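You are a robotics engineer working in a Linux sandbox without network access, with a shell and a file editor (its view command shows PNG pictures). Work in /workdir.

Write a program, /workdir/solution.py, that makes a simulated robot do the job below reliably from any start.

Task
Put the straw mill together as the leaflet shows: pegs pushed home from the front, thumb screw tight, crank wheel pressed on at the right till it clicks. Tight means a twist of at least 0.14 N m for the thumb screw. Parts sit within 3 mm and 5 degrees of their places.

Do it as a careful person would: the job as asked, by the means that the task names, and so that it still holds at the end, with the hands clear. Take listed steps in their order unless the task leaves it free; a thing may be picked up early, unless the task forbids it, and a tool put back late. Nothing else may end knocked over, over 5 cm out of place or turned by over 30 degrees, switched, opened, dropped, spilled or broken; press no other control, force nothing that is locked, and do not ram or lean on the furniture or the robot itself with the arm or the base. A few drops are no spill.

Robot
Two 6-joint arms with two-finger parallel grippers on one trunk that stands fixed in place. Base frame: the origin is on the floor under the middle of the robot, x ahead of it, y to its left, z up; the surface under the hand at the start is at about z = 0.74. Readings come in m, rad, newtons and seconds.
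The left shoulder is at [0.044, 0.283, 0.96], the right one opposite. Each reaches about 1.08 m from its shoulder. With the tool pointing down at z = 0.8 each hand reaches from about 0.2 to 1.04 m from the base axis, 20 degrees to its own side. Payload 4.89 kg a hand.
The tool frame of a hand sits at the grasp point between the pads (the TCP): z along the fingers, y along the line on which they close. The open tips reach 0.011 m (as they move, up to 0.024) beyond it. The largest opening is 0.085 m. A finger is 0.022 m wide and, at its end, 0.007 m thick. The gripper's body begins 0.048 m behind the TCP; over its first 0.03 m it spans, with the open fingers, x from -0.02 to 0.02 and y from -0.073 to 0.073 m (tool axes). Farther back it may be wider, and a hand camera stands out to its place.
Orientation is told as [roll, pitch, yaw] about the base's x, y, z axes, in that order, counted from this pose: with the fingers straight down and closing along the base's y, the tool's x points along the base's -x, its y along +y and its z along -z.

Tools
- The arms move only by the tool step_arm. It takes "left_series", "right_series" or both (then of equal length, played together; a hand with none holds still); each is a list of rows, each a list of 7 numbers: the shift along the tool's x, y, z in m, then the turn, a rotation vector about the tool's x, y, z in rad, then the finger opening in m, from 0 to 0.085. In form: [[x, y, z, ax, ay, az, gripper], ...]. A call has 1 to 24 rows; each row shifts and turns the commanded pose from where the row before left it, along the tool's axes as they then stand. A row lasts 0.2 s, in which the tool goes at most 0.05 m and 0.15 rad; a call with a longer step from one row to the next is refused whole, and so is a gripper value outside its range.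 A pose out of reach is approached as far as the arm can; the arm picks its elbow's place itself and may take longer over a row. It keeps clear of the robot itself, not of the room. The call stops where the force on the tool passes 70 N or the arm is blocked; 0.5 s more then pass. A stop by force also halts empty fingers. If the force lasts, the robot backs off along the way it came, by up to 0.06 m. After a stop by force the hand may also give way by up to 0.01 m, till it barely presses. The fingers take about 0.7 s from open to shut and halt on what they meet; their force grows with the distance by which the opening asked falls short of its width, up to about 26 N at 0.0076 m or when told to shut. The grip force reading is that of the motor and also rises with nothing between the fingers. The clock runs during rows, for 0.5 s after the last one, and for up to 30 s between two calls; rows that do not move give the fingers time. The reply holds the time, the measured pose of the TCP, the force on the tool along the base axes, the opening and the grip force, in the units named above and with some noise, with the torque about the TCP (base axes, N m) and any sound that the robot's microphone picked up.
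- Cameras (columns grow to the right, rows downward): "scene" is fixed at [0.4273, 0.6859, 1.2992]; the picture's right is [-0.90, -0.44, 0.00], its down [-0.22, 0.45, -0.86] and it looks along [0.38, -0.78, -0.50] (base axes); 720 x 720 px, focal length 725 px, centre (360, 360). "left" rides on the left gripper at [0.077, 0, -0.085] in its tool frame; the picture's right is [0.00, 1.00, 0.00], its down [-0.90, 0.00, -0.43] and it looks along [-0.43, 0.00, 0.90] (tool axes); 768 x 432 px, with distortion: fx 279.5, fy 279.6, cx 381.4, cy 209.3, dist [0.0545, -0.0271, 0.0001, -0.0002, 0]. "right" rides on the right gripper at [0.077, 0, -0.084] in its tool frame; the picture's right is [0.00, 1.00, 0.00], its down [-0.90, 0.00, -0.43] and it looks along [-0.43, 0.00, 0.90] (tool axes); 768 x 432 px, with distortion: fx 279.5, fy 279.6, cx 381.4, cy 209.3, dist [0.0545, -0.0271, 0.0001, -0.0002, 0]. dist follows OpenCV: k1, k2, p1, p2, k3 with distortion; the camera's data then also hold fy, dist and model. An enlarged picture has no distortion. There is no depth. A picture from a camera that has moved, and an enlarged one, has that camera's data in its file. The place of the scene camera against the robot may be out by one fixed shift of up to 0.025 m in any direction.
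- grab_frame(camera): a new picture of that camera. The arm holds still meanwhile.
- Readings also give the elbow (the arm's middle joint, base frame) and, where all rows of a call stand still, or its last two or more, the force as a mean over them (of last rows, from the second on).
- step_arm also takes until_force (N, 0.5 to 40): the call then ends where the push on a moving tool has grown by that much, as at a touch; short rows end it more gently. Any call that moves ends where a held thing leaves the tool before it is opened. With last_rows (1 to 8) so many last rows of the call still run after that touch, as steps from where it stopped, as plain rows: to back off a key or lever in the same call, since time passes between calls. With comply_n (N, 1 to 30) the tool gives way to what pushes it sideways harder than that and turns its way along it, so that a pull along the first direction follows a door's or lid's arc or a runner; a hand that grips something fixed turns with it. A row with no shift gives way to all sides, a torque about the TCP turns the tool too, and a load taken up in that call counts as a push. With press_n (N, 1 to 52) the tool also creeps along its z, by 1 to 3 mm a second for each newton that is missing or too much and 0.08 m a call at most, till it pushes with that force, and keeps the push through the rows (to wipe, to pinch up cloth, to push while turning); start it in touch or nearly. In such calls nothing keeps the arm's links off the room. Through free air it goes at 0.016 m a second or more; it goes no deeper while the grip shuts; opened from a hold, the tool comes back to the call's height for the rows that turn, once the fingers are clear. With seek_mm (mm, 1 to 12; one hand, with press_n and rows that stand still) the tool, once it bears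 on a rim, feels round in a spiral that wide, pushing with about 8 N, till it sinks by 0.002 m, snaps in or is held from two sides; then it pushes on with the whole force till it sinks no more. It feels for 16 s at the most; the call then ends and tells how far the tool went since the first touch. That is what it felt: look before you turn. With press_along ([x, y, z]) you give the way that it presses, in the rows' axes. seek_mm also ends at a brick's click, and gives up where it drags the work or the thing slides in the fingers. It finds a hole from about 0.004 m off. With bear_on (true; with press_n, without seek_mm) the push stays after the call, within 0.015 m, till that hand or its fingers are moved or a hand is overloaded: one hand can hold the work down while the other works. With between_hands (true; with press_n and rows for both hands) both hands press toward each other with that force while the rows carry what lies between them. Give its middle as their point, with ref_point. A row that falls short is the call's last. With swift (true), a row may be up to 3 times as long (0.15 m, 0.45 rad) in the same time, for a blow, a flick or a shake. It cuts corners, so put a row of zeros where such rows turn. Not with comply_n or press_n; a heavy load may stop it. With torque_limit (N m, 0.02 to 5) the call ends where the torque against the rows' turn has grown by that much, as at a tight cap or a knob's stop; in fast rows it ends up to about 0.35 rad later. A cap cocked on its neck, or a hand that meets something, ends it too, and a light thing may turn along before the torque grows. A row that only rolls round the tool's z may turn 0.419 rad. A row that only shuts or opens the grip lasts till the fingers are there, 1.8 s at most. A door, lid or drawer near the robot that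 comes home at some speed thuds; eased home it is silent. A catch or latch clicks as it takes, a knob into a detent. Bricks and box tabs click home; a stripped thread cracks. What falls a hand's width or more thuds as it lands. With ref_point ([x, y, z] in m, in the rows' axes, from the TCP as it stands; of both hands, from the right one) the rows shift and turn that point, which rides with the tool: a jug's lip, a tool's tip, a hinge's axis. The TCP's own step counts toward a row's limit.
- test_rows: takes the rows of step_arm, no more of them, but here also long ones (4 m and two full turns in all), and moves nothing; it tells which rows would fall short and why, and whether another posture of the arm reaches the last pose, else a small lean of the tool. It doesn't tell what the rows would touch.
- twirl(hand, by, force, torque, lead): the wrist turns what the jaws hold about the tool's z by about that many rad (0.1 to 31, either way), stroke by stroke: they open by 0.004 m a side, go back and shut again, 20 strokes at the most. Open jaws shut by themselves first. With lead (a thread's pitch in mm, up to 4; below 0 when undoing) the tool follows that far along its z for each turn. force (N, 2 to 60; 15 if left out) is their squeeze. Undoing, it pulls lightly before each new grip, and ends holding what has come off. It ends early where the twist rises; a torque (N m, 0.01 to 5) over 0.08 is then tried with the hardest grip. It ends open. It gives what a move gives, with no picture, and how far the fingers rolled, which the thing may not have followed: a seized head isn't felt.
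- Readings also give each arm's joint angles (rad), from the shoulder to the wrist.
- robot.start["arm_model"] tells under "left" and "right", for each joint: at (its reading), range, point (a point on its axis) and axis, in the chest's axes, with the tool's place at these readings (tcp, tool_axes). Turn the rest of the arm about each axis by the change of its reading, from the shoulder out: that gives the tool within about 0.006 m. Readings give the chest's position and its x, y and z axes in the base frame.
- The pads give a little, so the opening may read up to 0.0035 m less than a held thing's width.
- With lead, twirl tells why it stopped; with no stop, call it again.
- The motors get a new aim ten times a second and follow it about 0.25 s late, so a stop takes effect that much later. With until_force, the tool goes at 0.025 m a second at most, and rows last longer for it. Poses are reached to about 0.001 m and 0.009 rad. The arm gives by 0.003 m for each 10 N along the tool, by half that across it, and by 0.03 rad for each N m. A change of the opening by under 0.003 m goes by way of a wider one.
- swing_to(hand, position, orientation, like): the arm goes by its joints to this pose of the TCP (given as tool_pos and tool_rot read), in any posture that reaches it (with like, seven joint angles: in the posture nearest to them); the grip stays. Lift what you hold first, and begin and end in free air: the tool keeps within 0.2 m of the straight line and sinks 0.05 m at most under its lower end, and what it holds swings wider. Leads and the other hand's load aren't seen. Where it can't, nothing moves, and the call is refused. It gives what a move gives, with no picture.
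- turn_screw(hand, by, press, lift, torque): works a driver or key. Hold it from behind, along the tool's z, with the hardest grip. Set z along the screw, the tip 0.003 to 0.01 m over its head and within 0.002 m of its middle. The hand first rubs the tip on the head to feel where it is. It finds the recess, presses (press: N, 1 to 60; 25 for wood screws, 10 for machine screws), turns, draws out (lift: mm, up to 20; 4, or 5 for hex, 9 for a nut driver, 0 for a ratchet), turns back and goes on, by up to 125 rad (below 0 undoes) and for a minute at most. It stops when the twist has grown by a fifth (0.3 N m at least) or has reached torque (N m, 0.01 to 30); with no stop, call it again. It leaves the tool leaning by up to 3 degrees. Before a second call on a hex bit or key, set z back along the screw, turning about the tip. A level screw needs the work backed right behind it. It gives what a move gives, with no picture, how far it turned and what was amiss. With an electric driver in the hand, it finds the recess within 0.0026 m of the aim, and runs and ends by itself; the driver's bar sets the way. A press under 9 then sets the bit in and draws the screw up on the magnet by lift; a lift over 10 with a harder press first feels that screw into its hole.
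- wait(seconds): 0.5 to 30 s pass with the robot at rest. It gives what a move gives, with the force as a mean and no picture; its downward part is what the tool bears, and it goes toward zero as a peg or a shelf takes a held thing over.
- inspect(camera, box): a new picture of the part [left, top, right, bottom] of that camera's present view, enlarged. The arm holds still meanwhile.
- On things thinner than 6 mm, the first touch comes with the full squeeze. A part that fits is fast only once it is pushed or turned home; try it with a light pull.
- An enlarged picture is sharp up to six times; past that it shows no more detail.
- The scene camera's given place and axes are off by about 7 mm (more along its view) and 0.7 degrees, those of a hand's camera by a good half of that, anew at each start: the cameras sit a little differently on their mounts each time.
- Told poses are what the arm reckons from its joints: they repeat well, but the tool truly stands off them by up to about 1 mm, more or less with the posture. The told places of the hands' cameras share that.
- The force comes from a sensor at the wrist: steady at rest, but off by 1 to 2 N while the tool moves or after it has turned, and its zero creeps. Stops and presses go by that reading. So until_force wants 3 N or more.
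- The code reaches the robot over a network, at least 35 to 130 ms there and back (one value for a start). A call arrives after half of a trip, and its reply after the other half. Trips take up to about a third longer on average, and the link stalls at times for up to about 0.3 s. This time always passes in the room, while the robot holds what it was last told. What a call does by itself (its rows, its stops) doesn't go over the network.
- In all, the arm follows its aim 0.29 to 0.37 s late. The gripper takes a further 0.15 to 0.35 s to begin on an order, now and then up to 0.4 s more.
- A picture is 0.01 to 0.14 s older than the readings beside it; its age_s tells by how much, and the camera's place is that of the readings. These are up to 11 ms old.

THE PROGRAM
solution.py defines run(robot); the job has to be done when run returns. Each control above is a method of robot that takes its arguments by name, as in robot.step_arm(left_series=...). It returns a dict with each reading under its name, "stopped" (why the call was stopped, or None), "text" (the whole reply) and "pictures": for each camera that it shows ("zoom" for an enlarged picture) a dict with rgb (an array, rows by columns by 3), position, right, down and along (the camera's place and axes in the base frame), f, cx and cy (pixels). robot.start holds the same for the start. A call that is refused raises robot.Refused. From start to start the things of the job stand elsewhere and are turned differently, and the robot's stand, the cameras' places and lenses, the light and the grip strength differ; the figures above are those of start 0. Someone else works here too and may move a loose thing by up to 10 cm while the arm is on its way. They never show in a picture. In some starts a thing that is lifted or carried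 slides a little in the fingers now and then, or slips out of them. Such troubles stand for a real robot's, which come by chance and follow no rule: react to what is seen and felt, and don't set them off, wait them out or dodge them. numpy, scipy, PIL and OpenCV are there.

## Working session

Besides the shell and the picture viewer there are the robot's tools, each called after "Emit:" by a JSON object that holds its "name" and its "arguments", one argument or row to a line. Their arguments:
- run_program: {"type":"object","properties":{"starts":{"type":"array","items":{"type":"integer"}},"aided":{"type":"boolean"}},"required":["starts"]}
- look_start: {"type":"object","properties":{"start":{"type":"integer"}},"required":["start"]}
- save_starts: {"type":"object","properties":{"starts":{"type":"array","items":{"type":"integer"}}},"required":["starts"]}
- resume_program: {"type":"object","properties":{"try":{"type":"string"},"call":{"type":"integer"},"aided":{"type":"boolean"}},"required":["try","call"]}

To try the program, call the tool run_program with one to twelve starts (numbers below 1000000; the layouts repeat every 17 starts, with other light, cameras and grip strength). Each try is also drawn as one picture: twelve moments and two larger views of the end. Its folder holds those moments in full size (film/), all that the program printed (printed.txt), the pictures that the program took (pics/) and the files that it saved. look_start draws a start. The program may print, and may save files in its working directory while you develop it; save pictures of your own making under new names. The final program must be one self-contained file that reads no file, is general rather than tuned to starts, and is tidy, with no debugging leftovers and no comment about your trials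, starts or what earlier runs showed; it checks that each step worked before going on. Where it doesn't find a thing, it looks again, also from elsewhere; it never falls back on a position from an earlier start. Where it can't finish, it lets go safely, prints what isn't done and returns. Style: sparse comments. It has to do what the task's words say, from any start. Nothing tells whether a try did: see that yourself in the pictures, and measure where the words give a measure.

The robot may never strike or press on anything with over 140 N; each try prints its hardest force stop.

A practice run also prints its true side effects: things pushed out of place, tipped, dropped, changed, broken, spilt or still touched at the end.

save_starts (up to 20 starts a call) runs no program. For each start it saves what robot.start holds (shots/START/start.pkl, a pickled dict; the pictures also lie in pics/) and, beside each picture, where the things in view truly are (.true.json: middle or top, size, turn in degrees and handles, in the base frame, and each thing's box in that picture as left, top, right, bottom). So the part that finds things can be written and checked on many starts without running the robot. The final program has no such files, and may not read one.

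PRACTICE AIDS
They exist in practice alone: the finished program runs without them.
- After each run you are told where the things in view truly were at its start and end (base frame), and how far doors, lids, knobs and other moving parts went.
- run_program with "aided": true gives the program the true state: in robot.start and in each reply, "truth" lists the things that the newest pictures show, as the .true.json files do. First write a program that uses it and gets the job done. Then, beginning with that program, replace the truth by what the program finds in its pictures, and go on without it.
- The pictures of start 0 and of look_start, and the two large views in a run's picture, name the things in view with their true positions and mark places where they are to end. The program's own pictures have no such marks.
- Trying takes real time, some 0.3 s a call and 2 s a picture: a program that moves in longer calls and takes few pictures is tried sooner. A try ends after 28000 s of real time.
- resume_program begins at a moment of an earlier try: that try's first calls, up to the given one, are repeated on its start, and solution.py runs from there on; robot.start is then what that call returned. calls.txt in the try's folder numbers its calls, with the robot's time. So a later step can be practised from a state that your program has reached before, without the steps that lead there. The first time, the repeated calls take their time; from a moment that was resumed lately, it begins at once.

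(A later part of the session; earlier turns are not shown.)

View /workdir/views/a.png

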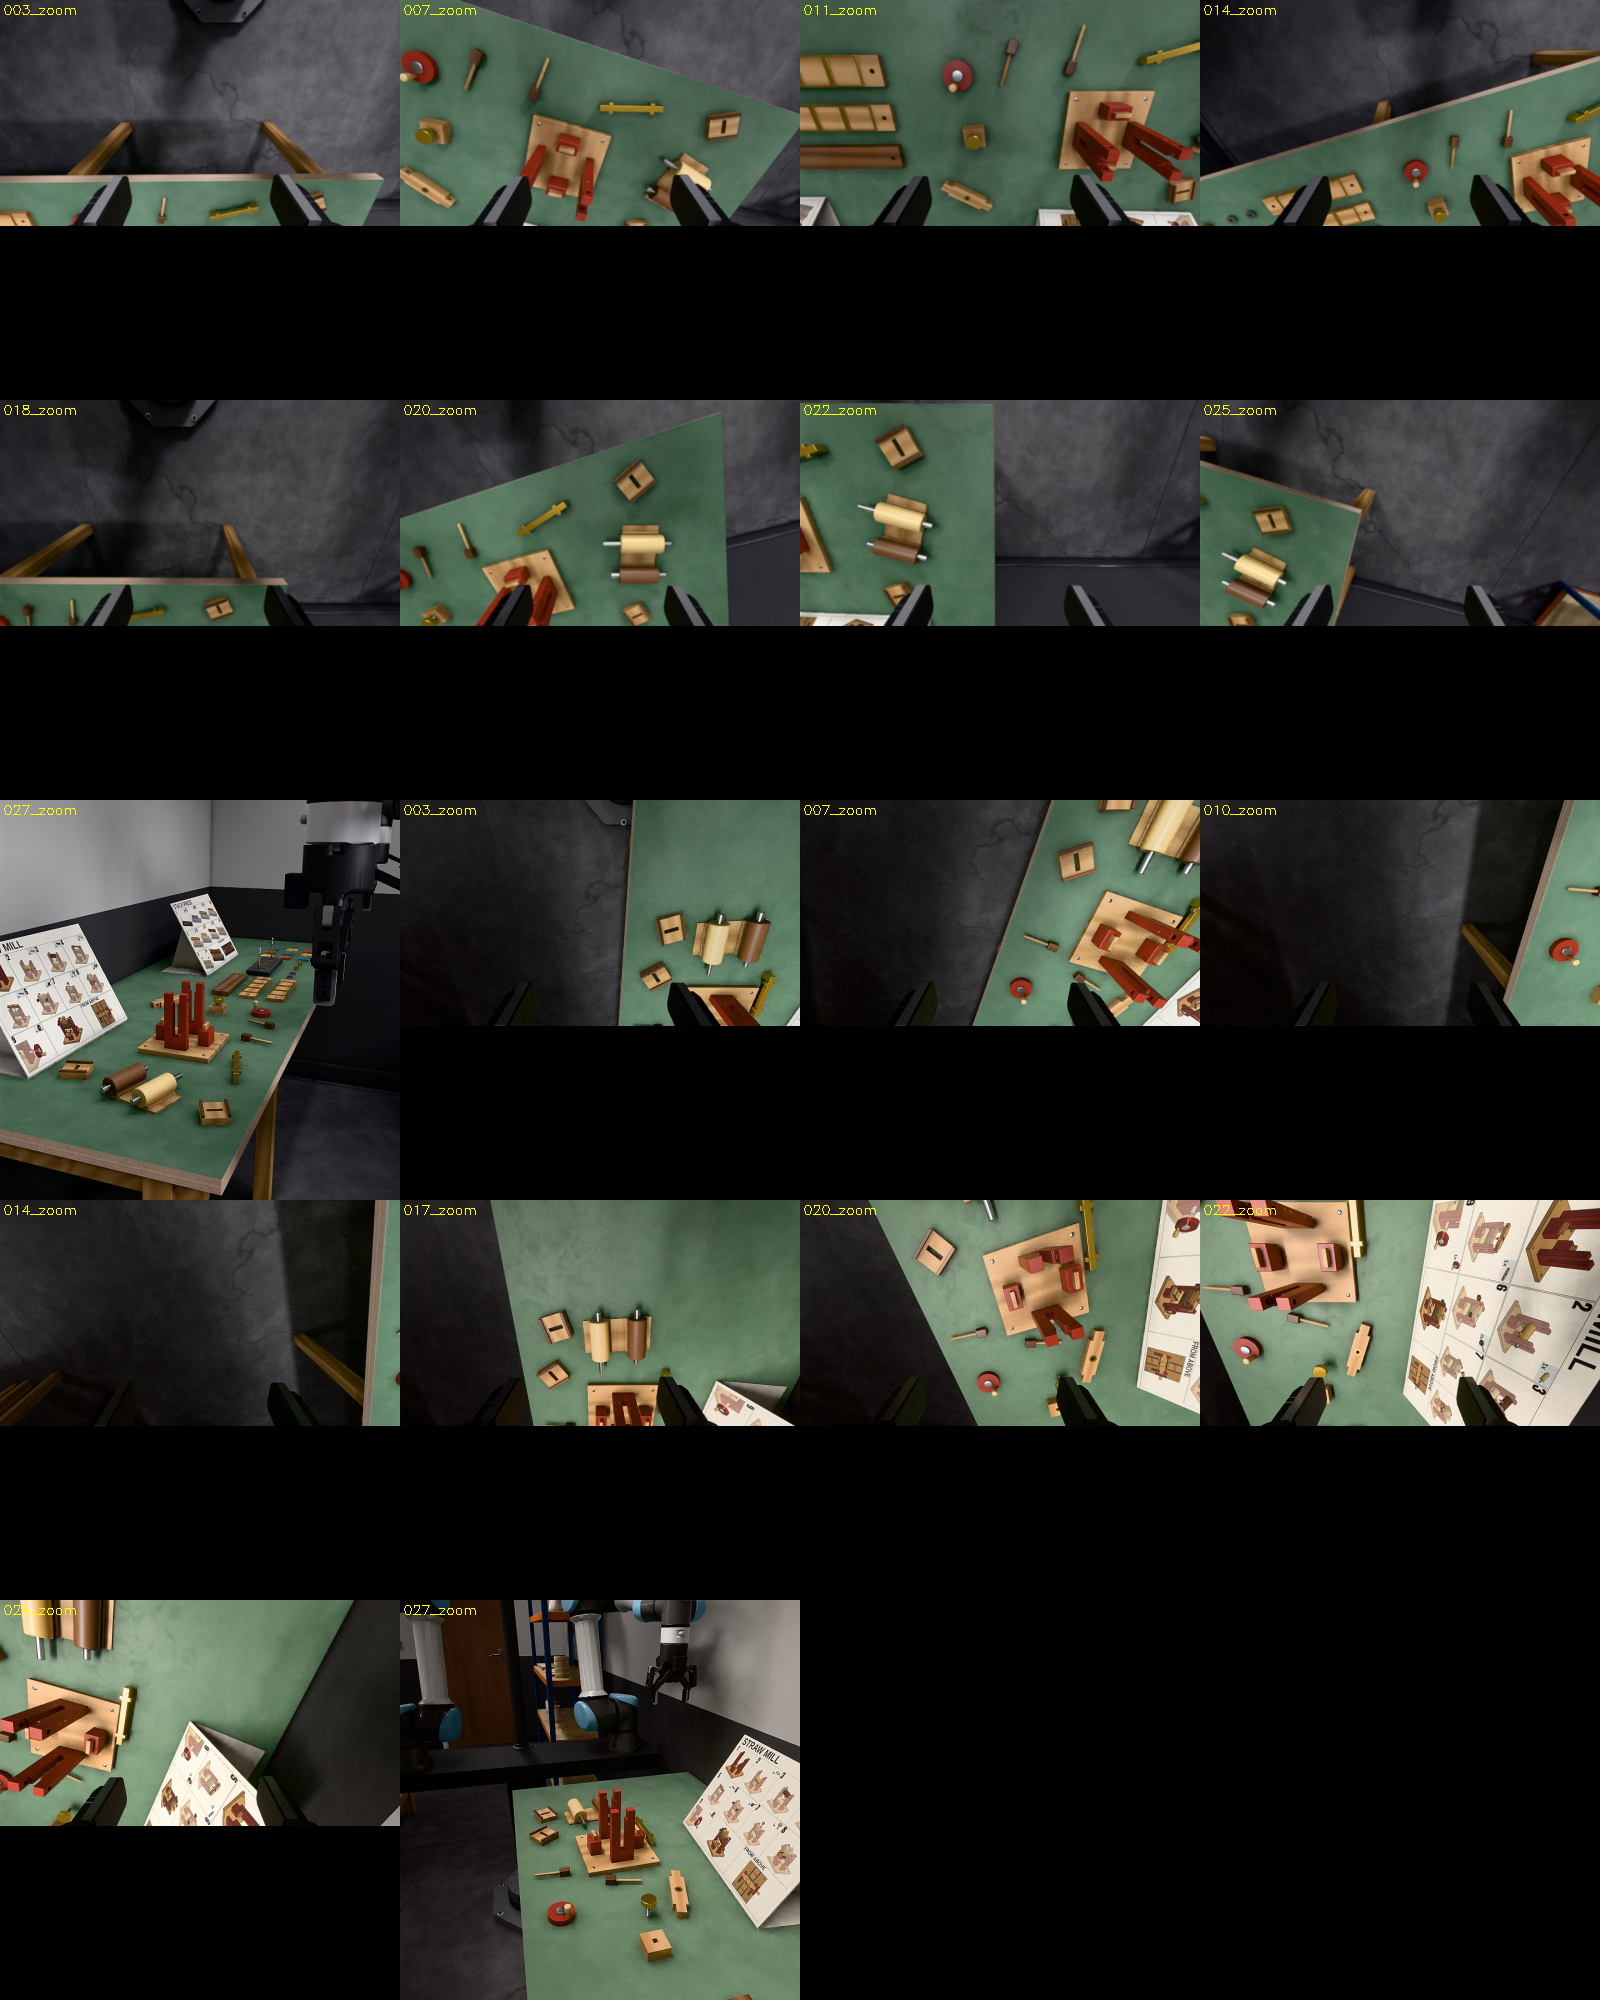

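```bash
cd /workdir && ls -la . src dev runs && cat src/a_geom.py src/b_models.py
```

```text
.:
total 72
drwxr-xr-x  9 agent agent  4096 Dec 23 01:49 .
drwxr-xr-x 22 root  root   4096 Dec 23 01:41 ..
drwxr-xr-x  2 agent agent  4096 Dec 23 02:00 dev
drwxr-xr-x  2 agent agent  4096 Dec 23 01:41 pics
drwxr-xr-x 12 agent agent  4096 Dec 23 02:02 runs
drwxr-xr-x 27 agent agent  4096 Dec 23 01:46 shots
-rw-r--r--  1 agent agent 33022 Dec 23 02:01 solution.py
drwxr-xr-x  2 agent agent  4096 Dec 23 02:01 src
drwxr-xr-x  3 agent agent  4096 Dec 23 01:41 start0
drwxr-xr-x  2 agent agent  4096 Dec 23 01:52 views

dev:
total 640
drwxr-xr-x 2 agent agent   4096 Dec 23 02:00 .
drwxr-xr-x 9 agent agent   4096 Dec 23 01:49 ..
-rw-r--r-- 1 agent agent  17173 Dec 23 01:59 _all.py
-rw-r--r-- 1 agent agent   2819 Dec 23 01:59 c1.py
-rw-r--r-- 1 agent agent 574837 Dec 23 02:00 col.pkl
-rw-r--r-- 1 agent agent   2021 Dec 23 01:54 f1.py
-rw-r--r-- 1 agent agent   1216 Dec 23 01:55 f2.py
-rw-r--r-- 1 agent agent    739 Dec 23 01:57 g1.py
-rw-r--r-- 1 agent agent   4231 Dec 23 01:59 lib.py
-rw-r--r-- 1 agent agent    839 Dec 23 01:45 m1.py
-rw-r--r-- 1 agent agent   1294 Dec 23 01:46 m2.py
-rw-r--r-- 1 agent agent   2876 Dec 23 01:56 mills.pkl
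-rw-r--r-- 1 agent agent    562 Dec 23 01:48 mont.py
-rw-r--r-- 1 agent agent   2099 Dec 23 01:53 rough.py
-rw-r--r-- 1 agent agent    775 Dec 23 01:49 t.py

runs:
total 48
drwxr-xr-x 12 agent agent 4096 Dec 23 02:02 .
drwxr-xr-x  9 agent agent 4096 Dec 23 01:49 ..
drwxr-xr-x  3 agent agent 4096 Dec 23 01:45 002_start9
drwxr-xr-x  4 agent agent 4096 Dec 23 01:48 004_start2
drwxr-xr-x  4 agent agent 4096 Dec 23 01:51 005_start0
drwxr-xr-x  4 agent agent 4096 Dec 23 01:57 006_start4
drwxr-xr-x  4 agent agent 4096 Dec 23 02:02 007_start17
drwxr-xr-x  4 agent agent 4096 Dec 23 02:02 007_start2
drwxr-xr-x  4 agent agent 4096 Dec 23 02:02 007_start3
drwxr-xr-x  4 agent agent 4096 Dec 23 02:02 007_start5
drwxr-xr-x  4 agent agent 4096 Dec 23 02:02 007_start6
drwxr-xr-x  4 agent agent 4096 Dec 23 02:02 007_start9

src:
total 68
drwxr-xr-x 2 agent agent 4096 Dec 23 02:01 .
drwxr-xr-x 9 agent agent 4096 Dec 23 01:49 ..
-rw-r--r-- 1 agent agent 7457 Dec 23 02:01 a_geom.py
-rw-r--r-- 1 agent agent 3121 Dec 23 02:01 b_models.py
-rw-r--r-- 1 agent agent 7534 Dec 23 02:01 c_fit.py
-rw-r--r-- 1 agent agent 5192 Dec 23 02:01 d_find.py
-rw-r--r-- 1 agent agent 8906 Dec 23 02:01 e_arm.py
-rw-r--r-- 1 agent agent 4173 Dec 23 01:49 p0.py
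-rw-r--r-- 1 agent agent 2403 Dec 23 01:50 probe1.py
-rw-r--r-- 1 agent agent 2448 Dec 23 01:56 probe2.py
-rw-r--r-- 1 agent agent  812 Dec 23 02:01 probe3.py
"""Assembles the straw mill: models are fitted to the camera pictures, and each part is set in under force control."""
import functools
import itertools

import cv2
import numpy as np
from scipy import ndimage
from scipy.spatial.transform import Rotation

MM = 0.001
X, Y, Z = np.eye(3)
DOWN = np.diag([-1.0, 1.0, -1.0])
TABLE = 0.74
OPEN = 0.085


# ---------------------------------------------------------------- geometry

def rot(v):
    return cv2.Rodrigues(np.asarray(v, float))[0]


def rotvec(R):
    return Rotation.from_matrix(R[:3, :3]).as_rotvec()


def norm(v):
    return np.linalg.norm(v, axis=-1)


def unit(v):
    return v / np.maximum(norm(v), 1e-12)[..., None]


def pose(p=(0, 0, 0), R=None):
    T = np.eye(4)
    T[:3, 3] = p
    if R is not None:
        T[:3, :3] = R
    return T


def turn(v):
    return pose(R=rot(v))


def inv(T):
    return pose(-T[:3, :3].T @ T[:3, 3], T[:3, :3].T)


def apply(T, P):
    return np.asarray(P) @ T[:3, :3].T + T[:3, 3]


def spread(a, b, pitch):
    n = max(1, int(round(norm(b - a) / pitch)))
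    return a + (b - a) * ((np.arange(n) + 0.5) / n)[:, None]


def edge_rows(points, tangents, n1=(0, 0, 0), n2=(0, 0, 0), fillet=0.0):
    """Edge samples as rows of point, tangent, the two face normals and the fillet's radius."""
    columns = [np.broadcast_to(c, points.shape) for c in (points, tangents, n1, n2)]
    return np.hstack(columns + [np.full((len(points), 1), fillet)])


class Box:
    def __init__(self, xs, ys, zs, colour, fillet=0.0):
        self.lo, self.hi = np.sort([xs, ys, zs]).T * MM
        self.colour, self.fillet = colour, fillet * MM
        self.normals = np.vstack([np.eye(3), -np.eye(3)])
        self.offsets = np.r_[self.hi, -self.lo]
        self.corners = np.array(list(itertools.product(*zip(self.lo, self.hi))))

    def edges(self, pitch):
        middle = (self.lo + self.hi) / 2
        for a, b in itertools.combinations(self.corners, 2):
            if np.count_nonzero(a - b) == 1:
                n1, n2 = np.diag(np.sign(a - middle))[a == b]
                yield edge_rows(spread(a, b, pitch), unit(b - a), n1, n2, self.fillet)

    def contours(self, eye, pitch):
        return []

    def skin(self, pitch):
        ticks = [np.linspace(a, b, int(np.ceil((b - a) / pitch)) + 1) for a, b in zip(self.lo, self.hi)]
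        P = np.stack(np.meshgrid(*ticks), -1).reshape(-1, 3)
        return P[((P == self.lo) | (P == self.hi)).any(1)]


class Round:
    """A cylinder or a cone along one of the axes."""

    def __init__(self, axis, span, radii, colour, fillet=0.0, at=(0, 0, 0), rims=(0, 1)):
        self.axis, self.colour, self.fillet, self.rims = axis, colour, fillet * MM, rims
        self.ends = (np.array(at) + np.outer(span, axis)) * MM
        self.radii = np.broadcast_to(radii, 2) * MM
        self.slope = (self.radii[1] - self.radii[0]) / ((span[1] - span[0]) * MM)
        out = spokes(axis, 16)
        side = unit(out - self.slope * axis)
        self.corners = np.vstack([c + r * out for c, r in zip(self.ends, self.radii)])
        self.normals = np.vstack([side, -axis, axis])
        self.offsets = np.r_[(side * self.corners[:16]).sum(1) - 0.02 * self.radii.max(),
                             -self.ends[0] @ axis, self.ends[1] @ axis]

    def edges(self, pitch):
        for k in self.rims:
            out = spokes(self.axis, max(8, int(2 * np.pi * self.radii[k] / pitch)))
            yield edge_rows(self.ends[k] + self.radii[k] * out, np.cross(self.axis, out),
                            out, (2 * k - 1) * self.axis, self.fillet)

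    def contours(self, eye, pitch):
        along = (eye - self.ends[0]) @ self.axis
        across = eye - self.ends[0] - along * self.axis
        c = (self.radii[0] + self.slope * along) / max(norm(across), 1e-9)
        if abs(c) < 0.95:
            for s in (-1, 1):
                out = c * unit(across) + s * np.sqrt(1 - c * c) * np.cross(self.axis, unit(across))
                a, b = self.ends + np.outer(self.radii, out)
                yield edge_rows(spread(a, b, pitch), unit(b - a))

    def skin(self, pitch):
        (a, b), (ra, rb) = self.ends, self.radii
        rings = [(a + k * (b - a), ra + k * (rb - ra)) for k in np.linspace(0, 1, int(norm(b - a) / pitch) + 2)]
        rings += [(c, r) for c, full in ((a, ra), (b, rb)) for r in np.arange(0, full, pitch)]
        return np.vstack([c + r * spokes(self.axis, int(2 * np.pi * r / pitch) + 1) for c, r in rings])


def spokes(axis, n):
    a = np.arange(n) * 2 * np.pi / n
    return np.outer(np.cos(a), np.roll(axis, 1)) + np.outer(np.sin(a), np.roll(axis, 2))


def ring(centre, axis, radius):
    out = spokes(axis, int(4 * radius))
    return edge_rows((np.array(centre) + radius * out) * MM, np.cross(axis, out))


def window(centre, u, v):
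    c = [(np.array(centre) + i * u + j * v) * MM for i, j in ((-1, -1), (1, -1), (1, 1), (-1, 1))]
    return np.vstack([edge_rows(spread(a, b, 1.5 * MM), unit(b - a)) for a, b in zip(c, c[1:] + c[:1])])


class Shape:
    """A union of convex solids, with marks (the rims of holes) on its faces."""

    def __init__(self, solids, marks=(), pitch=2.0):
        self.solids, self.marks, self.pitch = solids, marks, pitch * MM
        self.corners = np.vstack([s.corners for s in solids])
        self.middle = (self.corners.min(0) + self.corners.max(0)) / 2
        self.radius = norm(self.corners - self.middle).max()

    def skin(self):
        P = np.vstack([s.skin(max(self.pitch, 3 * MM)) for s in self.solids])
        return P[self.distance(P) > -0.2 * MM]

    def edges(self):
        rows = np.vstack([e for s in self.solids for e in s.edges(self.pitch)])
        P, a, b = rows[:, :3], rows[:, 6:9] * 0.3 * MM, rows[:, 9:12] * 0.3 * MM
        beside = (self.distance(P + a - b) < 0).astype(int) + (self.distance(P - a + b) < 0)
        opposite = self.distance(P + a + b) < 0
        rows[opposite, 12] = 0
        return np.vstack([rows[beside == opposite], *self.marks])

    def distance(self, P):
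        return np.min([(P @ s.normals.T - s.offsets).max(-1) for s in self.solids], axis=0)

    def cast(self, origin, rays, grow=0.0):
        """For each solid, the multiple of each ray at which it enters the solid, or infinity."""
        hits = []
        for s in self.solids:
            rate = rays @ s.normals.T
            rate[np.abs(rate) < 1e-12] = 1e-12
            t = (s.offsets + grow - origin @ s.normals.T) / rate
            enter = np.where(rate < 0, t, 0).max(-1)
            leave = np.where(rate > 0, t, np.inf).min(-1)
            hits.append(np.where(enter < leave, enter, np.inf))
        return np.array(hits)

    def outline(self, eye):
        """Points and tangents of the edges as they appear from the eye."""
        rows = np.vstack([self.edges] + [c for s in self.solids for c in s.contours(eye, self.pitch)])
        rows = rows[self.cast(eye, rows[:, :3] - eye, -0.1 * MM).min(0) > 1]
        P, D, n1, n2, r = np.split(rows, [3, 6, 9, 12], axis=1)
        sight = unit(eye - P)
        f1, f2 = (n1 * sight).sum(1), (n2 * sight).sum(1)
        graze = unit(np.cross(D, sight))
        graze *= np.sign((graze * (n1 + n2)).sum(1))[:, None]
        crease = (f1 > 0) & (f2 > 0)
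        out = np.where(crease[:, None], unit(n1 + n2), graze)
        weight = np.where(crease & (r[:, 0] > 0), 0.3, 1.0)
        return P + r * (out - n1 - n2), D, weight


# ---------------------------------------------------------------- the kit, in mm
# The mill's axes: x to its right, y to its back, z up from the table.

def mirrored(xs, ys, zs, colour, fillet=0.0):
    def both(s):
        return {tuple(sorted(s)), tuple(sorted(-v for v in s))}
    return [Box(a, b, zs, colour, fillet) for a in sorted(both(xs)) for b in sorted(both(ys))]


def roller(colour, right_end):
    return Shape([Round(X, (-45, 45), 20, colour, 1.0), Round(X, (-64, -45), 6, 'steel', 0.8),
                  Round(X, (45, right_end), 6, 'steel', 0.8)])


SHAPES = {
    'mill': Shape(
        mirrored((-85, 85), (-90, 90), (0, 14), 'wood', 1.5)
        + mirrored((46, 64), (10.7, 28), (14, 152.3), 'red', 0.8)
        + mirrored((46, 64), (6.6, 10.7), (14, 129), 'red', 0.8)
        + mirrored((46, 64), (-6.6, 6.6), (14, 45.3), 'red', 0.8)
        + mirrored((-22, 22), (42.1, 70.1), (14, 53.5), 'red', 1.5)
        + mirrored((-15, 15), (52.1, 60.1), (53.5, 67), 'wood', 1.5),
        [window((x, y, 138), 3.8 * X, 3.8 * Z) for x in (-55, 55) for y in (-28, -10.7, 10.7, 28)], pitch=3.0),
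    'pale roller': roller('pale', 83),
    'dark roller': roller('dark', 64),
    'saddle': Shape(
        mirrored((-38.2, 38.2), (-5.5, 5.5), (15.5, 25.5), 'brass', 0.6)
        + mirrored((38.2, 45.2), (-11, 11), (15.5, 25.5), 'brass', 0.6)
        + mirrored((45.2, 47), (-5.5, 5.5), (15.5, 25.5), 'brass', 0.6)
        + mirrored((47, 63), (-5.9, 5.9), (0, 25.5), 'brass', 0.6)),
    'bridge': Shape(
        mirrored((-45.3, 45.3), (-16, 16), (0, 18), 'wood') + mirrored((45.3, 68), (-10, 10), (0, 18), 'wood'),
        [ring((0, 0, 18), Z, 8.5), ring((0, 0, 18), Z, 4.0), ring((0, 0, 0), Z, 4.0)]
        + [window((x, y, 9), 4.0 * X, 4.0 * Z) for x in (-55, 55) for y in (-10, 10)]),
    'peg': Shape(
        [Box((-9, 9), (-24, 0), (-9, 9), 'dark', 2.0), Round(Y, (0, 56), 3.0, 'wood', rims=(0,)),
         Round(Y, (56, 60), (3.0, 1.1), 'wood', rims=(1,))], pitch=1.5),
    'screw': Shape(
        [Round(Z, (0, 32), 4, 'steel', 0.8), Round(Z, (32, 42.5), 15.7, 'brass', rims=(0,)),
         Round(Z, (42.5, 44), (15.7, 14.3), 'brass', rims=(1,))], pitch=1.5),
    'guide': Shape(
        mirrored((-27, 27), (-30, 30), (0, 14.7), 'wood') + mirrored((21.6, 27), (-30, 30), (14.7, 21), 'dark', 0.8),
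        [window((0, 0, z), 15.4 * X, 4.4 * Y) for z in (0, 14.7)]),
    'wheel': Shape(
        [Round(Z, (0, 14), 28, 'red'), Round(Z, (14, 17), 11, 'steel', 1.0, rims=(1,)),
         Round(Z, (14, 20), 4.4, 'pale', at=(20, 0, 0), rims=(0,)),
         Round(Z, (20, 26), (4.4, 6.6), 'pale', at=(20, 0, 0), rims=()),
         Round(Z, (26, 40), (6.6, 7.1), 'pale', 2.5, at=(20, 0, 0), rims=(1,))]),
    'block': Shape(mirrored((-22, 22), (-22, 22), (0, 24), 'wood'), [window((0, 0, 24), 4.7 * X, 4.7 * Y)]),
    'cradle': Shape(mirrored((-42, 42), (-42, 42), (-25, -20), 'wood')
                    + mirrored((-42, 42), (13, 20), (-20, -15), 'wood')),
    'leaflet': Shape([Box((-210, 210), (23 * k, 23 * k + 23), (33 * k, 33 * k + 20), 'white') for k in range(8)],
                     pitch=8.0),
}
```

```bash
cd /workdir && cat src/c_fit.py src/d_find.py
```

```text
# ---------------------------------------------------------------- fitting models to pictures

class Slack:
    """A small unknown shift and turn, with the spread that each component is expected to have."""

    def __init__(self, shift, angle):
        self.sigma = np.r_[np.broadcast_to(shift, 3), np.broadcast_to(angle, 3)] + 1e-7
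        self.x = np.zeros(6)

    @property
    def T(self):
        return pose(self.x[:3], rot(self.x[3:]))


class Body:
    """A shape at a pose, which a fit may change about a pivot."""

    def __init__(self, kind, T, shape=None):
        self.kind, self.shape = kind, shape or SHAPES[kind]
        self.loosen(T, 0, 0)

    def loosen(self, T, shift, angle, pivot=None):
        self.pivot = pose(apply(T, self.shape.middle)) if pivot is None else pivot
        self.rest, self.slack = inv(self.pivot) @ T, Slack(shift, angle)
        return self

    @property
    def T(self):
        return self.pivot @ self.slack.T @ self.rest

    @property
    def middle(self):
        return apply(self.T, self.shape.middle)


class View:
    """An undistorted picture with its camera, and the parts of the robot that screen it."""

    def __init__(self, picture, mount, screens=()):
        self.rgb = cv2.GaussianBlur(picture['rgb'].astype(np.float32), (0, 0), 0.8)
        self.f, self.centre = picture['f'], np.array([picture['cx'], picture['cy']]) - 0.5
        self.size = np.array(self.rgb.shape[1::-1])
        self.told = camera_pose(picture)
        self.mount, self.slack = mount, Slack(0.4 * MM, 0.0012)
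        self.screens = list(screens)

    @property
    def T(self):
        return self.told @ self.mount.T @ self.slack.T

    def project(self, P):
        C = apply(inv(self.T), P)
        return self.f * C[..., :2] / np.maximum(C[..., 2:], 1e-3) + self.centre

    def holds(self, uv, margin=2):
        return ((uv > margin) & (uv < self.size - 1 - margin)).all(-1)

    def hidden(self, P, bodies, grow=0.5 * MM):
        eye, mask = self.T[:3, 3], np.zeros(len(P), bool)
        rays = unit(P - eye)
        for b in list(bodies) + self.screens:
            T = b.T
            near = norm(np.cross(rays, apply(T, b.shape.middle) - eye)) < b.shape.radius + grow
            if near.any():
                mask[near] |= b.shape.cast(apply(inv(T), eye), (P[near] - eye) @ T[:3, :3], grow).min(0) < 1
        return mask


def camera_pose(picture):
    U, _, V = np.linalg.svd(np.array([picture['right'], picture['down'], picture['along']]).T)
    return pose(picture['position'], U @ V)


def sample(image, uv):
    uv = uv.astype(np.float32)
    return cv2.remap(image, uv[..., 0], uv[..., 1], cv2.INTER_LINEAR, borderMode=cv2.BORDER_REPLICATE)


class Trace:
    """The visible edges of a body in a view, and the picture's edges within a reach (in metres) of them."""
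    PEAKS = 4

    def __init__(self, view, body, others, reach):
        self.view, self.body = view, body
        T = body.T
        P, D, weight = body.shape.outline(apply(inv(T), view.T[:3, 3]))
        W = apply(T, P)
        uv = view.project(W)
        along = (view.project(W + D @ T[:3, :3].T * 1e-4) - uv) / 1e-4
        scale = view.f / np.maximum(apply(inv(view.T), W)[:, 2], 1e-3)
        keep = view.holds(uv, 5) & (norm(along) > 0.25 * scale)
        keep[keep] = ~view.hidden(W[keep], [o for o in others if o is not body])
        self.P, self.uv, self.weight, self.scale = P[keep], uv[keep], weight[keep], scale[keep]
        if not keep.any():
            return
        along = unit(along[keep])
        self.normal = along[:, ::-1] * [1, -1]
        n = int(np.clip(reach * np.median(self.scale), 4, 60)) + 2
        steps = np.arange(-n, n + 1.0)
        line = self.uv[:, None] + steps[None, :, None] * self.normal[:, None]
        colour = sum(sample(view.rgb, line + k * along[:, None]) for k in (-1.5, 0, 1.5)) / 3
        slope = (colour[:, 2:] - colour[:, :-2]) / 2
        level = cv2.blur(colour, (7, 1), borderType=cv2.BORDER_REPLICATE)[:, 1:-1] + 8
        bright = (slope * unit(level)).sum(-1)
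        g = np.sqrt(bright ** 2 + 6 * np.maximum((slope ** 2).sum(-1) - bright ** 2, 0))
        a, b, c = g[:, :-2], g[:, 1:-1], g[:, 2:]
        strength = np.where((b > a) & (b >= c), b / (norm(level[:, 1:-1]) + 30), 0)
        place = steps[2:-2] + 0.5 * (a - c) / np.minimum(a - 2 * b + c, -1e-6)
        best = np.argsort(-strength, axis=1)[:, :self.PEAKS]
        self.found = np.take_along_axis(place, best, 1)
        self.strength = np.clip((np.take_along_axis(strength, best, 1) - 0.018) / 0.07, 0, 1.5)

    def match(self, blur):
        """Each sample's offset in pixels to its likeliest edge, the belief in it, and the sample's place."""
        W = apply(self.body.T, self.P)
        gap = self.found - ((self.view.project(W) - self.uv) * self.normal).sum(1)[:, None]
        width = np.maximum(blur * self.scale, 1.0)[:, None]
        belief = self.strength * np.exp(-0.5 * (gap / width) ** 2)
        best = belief.argmax(1)[:, None]
        return np.take_along_axis(gap, best, 1)[:, 0], np.minimum(belief.max(1), 1), W

    def equations(self, blur):
        gap, belief, W = self.match(blur)
        camera = self.view.T
        C = apply(inv(camera), W)
        g = np.c_[self.normal, -(self.normal * C[:, :2]).sum(1) / C[:, 2]] * (self.view.f / C[:, 2:])
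        by_camera = -np.c_[g, np.cross(C, g)]
        pivot = self.body.pivot
        g = g @ camera[:3, :3].T @ pivot[:3, :3]
        by_body = np.c_[g, np.cross(apply(inv(pivot), W) - self.body.slack.x[:3], g)]
        noise = np.hypot(1.0, max(blur, 0.4 * MM) * self.scale)
        terms = [(self.view.mount, by_camera), (self.view.slack, by_camera), (self.body.slack, by_body)]
        return terms, gap, belief * self.weight / noise ** 2


def trace_all(views, bodies, others, reach):
    everything = list(bodies) + [o for o in others if o not in bodies]
    traces = [Trace(v, b, everything, reach) for v in views for b in bodies]
    return [t for t in traces if len(t.P)]


def fit(views, bodies, slacks, others=(), blurs=(2.0, 1.0, 0.5, 0.25)):
    """Adjusts the given slacks until the bodies' edges lie on those of the pictures; blurs are in mm."""
    index = {id(s): 6 * i for i, s in enumerate(slacks)}
    prior = np.concatenate([s.sigma for s in slacks]) ** -2.0
    for blur in np.array(blurs) * MM:
        traces = trace_all(views, bodies, others, 3 * blur)
        for _ in range(6):
            H, b = np.diag(prior), -prior * np.concatenate([s.x for s in slacks])
            for t in traces:
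                terms, gap, weight = t.equations(blur)
                terms = [(index[id(s)], J) for s, J in terms if id(s) in index]
                if terms:
                    k = np.concatenate([np.arange(i, i + 6) for i, _ in terms])
                    J = np.hstack([J for _, J in terms])
                    H[np.ix_(k, k)] += J.T @ (J * weight[:, None])
                    b[k] += J.T @ (gap * weight)
            for s, step in zip(slacks, np.linalg.solve(H, b).reshape(-1, 6)):
                s.x = s.x + step


def support(views, body, others=(), blur=0.4):
    """The share of the body's visible edges that the pictures bear out, and the number of samples."""
    traces = trace_all(views, [body], others, 3 * blur * MM)
    if not traces:
        return 0.0, 0
    belief = np.concatenate([t.match(blur * MM)[1] for t in traces])
    weight = np.concatenate([t.weight for t in traces])
    return float(np.minimum(2 * belief, 1) @ weight / weight.sum()), len(weight)


# ---------------------------------------------------------------- finding things

COLOURS = ('green', 'red', 'dark', 'wood', 'pale', 'brass', 'white', 'steel')


def ramp(v, a, b):
    return np.clip((v - a) / (b - a), 0, 1)


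def band(v, a, b, c, d):
    return np.minimum(ramp(v, a, b), ramp(v, d, c))


def colour_maps(rgb):
    """How well each pixel goes with each of COLOURS; the green table top sets white balance and brightness."""
    r, g, b = np.moveaxis(rgb, -1, 0)
    table = (g > 1.08 * r) & (g > 1.03 * b) & (g > 45)
    ref = np.median(rgb[table], 0) if table.mean() > 0.03 else np.array([100, 130, 104])
    tint = np.clip(np.sqrt(1.03 * ref[0] / ref[2]), 0.9, 1.1)
    hsv = cv2.cvtColor((rgb * [1 / tint, 1, tint] / ref[1]).astype(np.float32), cv2.COLOR_RGB2HSV)
    h, s, v = np.moveaxis(hsv, -1, 0)
    h = (h + 60) % 360 - 60
    tinted = ramp(s, 0.08, 0.16) * ramp(v, 0.1, 0.2)
    green = band(h, 75, 95, 165, 185) * ramp(s, 0.06, 0.12) * ramp(v, 0.15, 0.3)
    return np.dstack([
        green,
        band(h, -30, -20, 13, 19) * ramp(s, 0.2, 0.35) * tinted,
        band(h, 0, 10, 34, 50) * ramp(v, 1.4, 1.05) * tinted,
        band(h, 20, 27, 44, 54) * ramp(v, 0.5, 0.95) * ramp(s, 0.9, 0.7) * tinted,
        band(h, 34, 41, 58, 68) * ramp(v, 0.8, 1.15) * ramp(s, 0.75, 0.55) * tinted,
        band(h, 36, 43, 68, 80) * ramp(s, 0.4, 0.65) * tinted,
        ramp(s, 0.22, 0.14) * ramp(v, 0.95, 1.2) * (1 - green),
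        (1 - green) * ramp(s, 0.5, 0.25)]).astype(np.float32)


class Chart:
    """What several views say about the colour at each place of level planes above the table."""

    def __init__(self, views, lo, hi, cell, screens=()):
        self.views, self.cell, self.levels = views, cell, {}
        ticks = [np.arange(a, b, cell) for a, b in zip(lo[:2], hi[:2])]
        self.grid = np.stack(np.meshgrid(*ticks, [TABLE], indexing='ij'), -1)[:, :, 0]
        self.maps = []
        for v in views:
            uv = np.stack(np.meshgrid(*(np.arange(1.5, n, 4) for n in v.size)), -1)
            rays = np.dstack([(uv - v.centre) / v.f, np.ones(uv.shape[:2])])
            clear = ~v.hidden(apply(v.T, 2 * rays.reshape(-1, 3)), screens, 2 * MM).reshape(uv.shape[:2])
            clear = cv2.resize(clear.astype(np.float32), tuple(map(int, v.size)))[..., None]
            self.maps.append(np.dstack([colour_maps(v.rgb) * clear, clear]))

    def level(self, height):
        """The mean of each colour over the views, and whether any view sees the table through the place."""
        key = int(round(height / (5 * MM)))
        if key not in self.levels:
            total, bare = 0, 0
            for v, maps in zip(self.views, self.maps):
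                uv = v.project(self.grid + key * 5 * MM * Z)
                seen = sample(maps, uv) * v.holds(uv)[..., None]
                total, bare = total + seen, np.maximum(bare, seen[..., 0])
            self.levels[key] = np.moveaxis(total[..., :-1] / np.maximum(total[..., -1:], 1), -1, 0).copy(), bare
        return self.levels[key]

    def score(self, shape, T):
        """For each place: how well the shape's top, and a margin round it, go with the colours there."""
        n = int((shape.radius + norm(shape.middle)) / self.cell) + 5
        ticks = np.arange(-n, n + 1) * self.cell
        starts = np.stack(np.meshgrid(ticks, ticks, [1.0], indexing='ij'), -1)[:, :, 0]
        hits = shape.cast(apply(inv(T), starts), np.broadcast_to(-T[2, :3], starts.shape))
        inside = np.isfinite(hits.min(0))
        away, nearest = ndimage.distance_transform_edt(~inside, return_indices=True)
        owner, margin = hits.argmin(0)[tuple(nearest)], (away > 1) & (away < 3.5)
        masks = {}
        for k in np.unique(owner):
            height = 5 * MM * round(np.mean(1 - hits[k][inside & (owner == k)]) / (5 * MM))
            key = height, COLOURS.index(shape.solids[k].colour)
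            masks[key] = masks.get(key, False) | (owner == k)
        contrast = inside / inside.sum() - 0.5 * margin / margin.sum()
        bare = np.maximum(self.level(0)[1], self.level(min(masks)[0])[1])
        total = correlate(bare, 0.5 * margin / margin.sum())
        for (height, colour), mask in masks.items():
            colours = self.level(height)[0]
            total += correlate(colours[colour], contrast * mask) - correlate(colours[0], 0.5 * inside * mask / inside.sum())
        return total / 1.5

    def search(self, kind, poses, count):
        """The best places for a shape in any of the given poses, as pairs of score and pose."""
        scores = np.array([self.score(SHAPES[kind], T) for T in poses])
        best, found = scores.max(0), []
        for _ in range(count):
            i, j = np.unravel_index(best.argmax(), best.shape)
            found.append((float(best[i, j]), pose(self.grid[i, j]) @ poses[scores[:, i, j].argmax()]))
            best[norm(self.grid - self.grid[i, j]) < 0.025] = -1
        return found


def correlate(image, kernel):
    return cv2.filter2D(image, -1, kernel.astype(np.float32), borderType=cv2.BORDER_CONSTANT)


def headings(count, span=360, first=0.0):
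    return [turn(Z * (first + np.radians(span) * k / count)) for k in range(count)]
```

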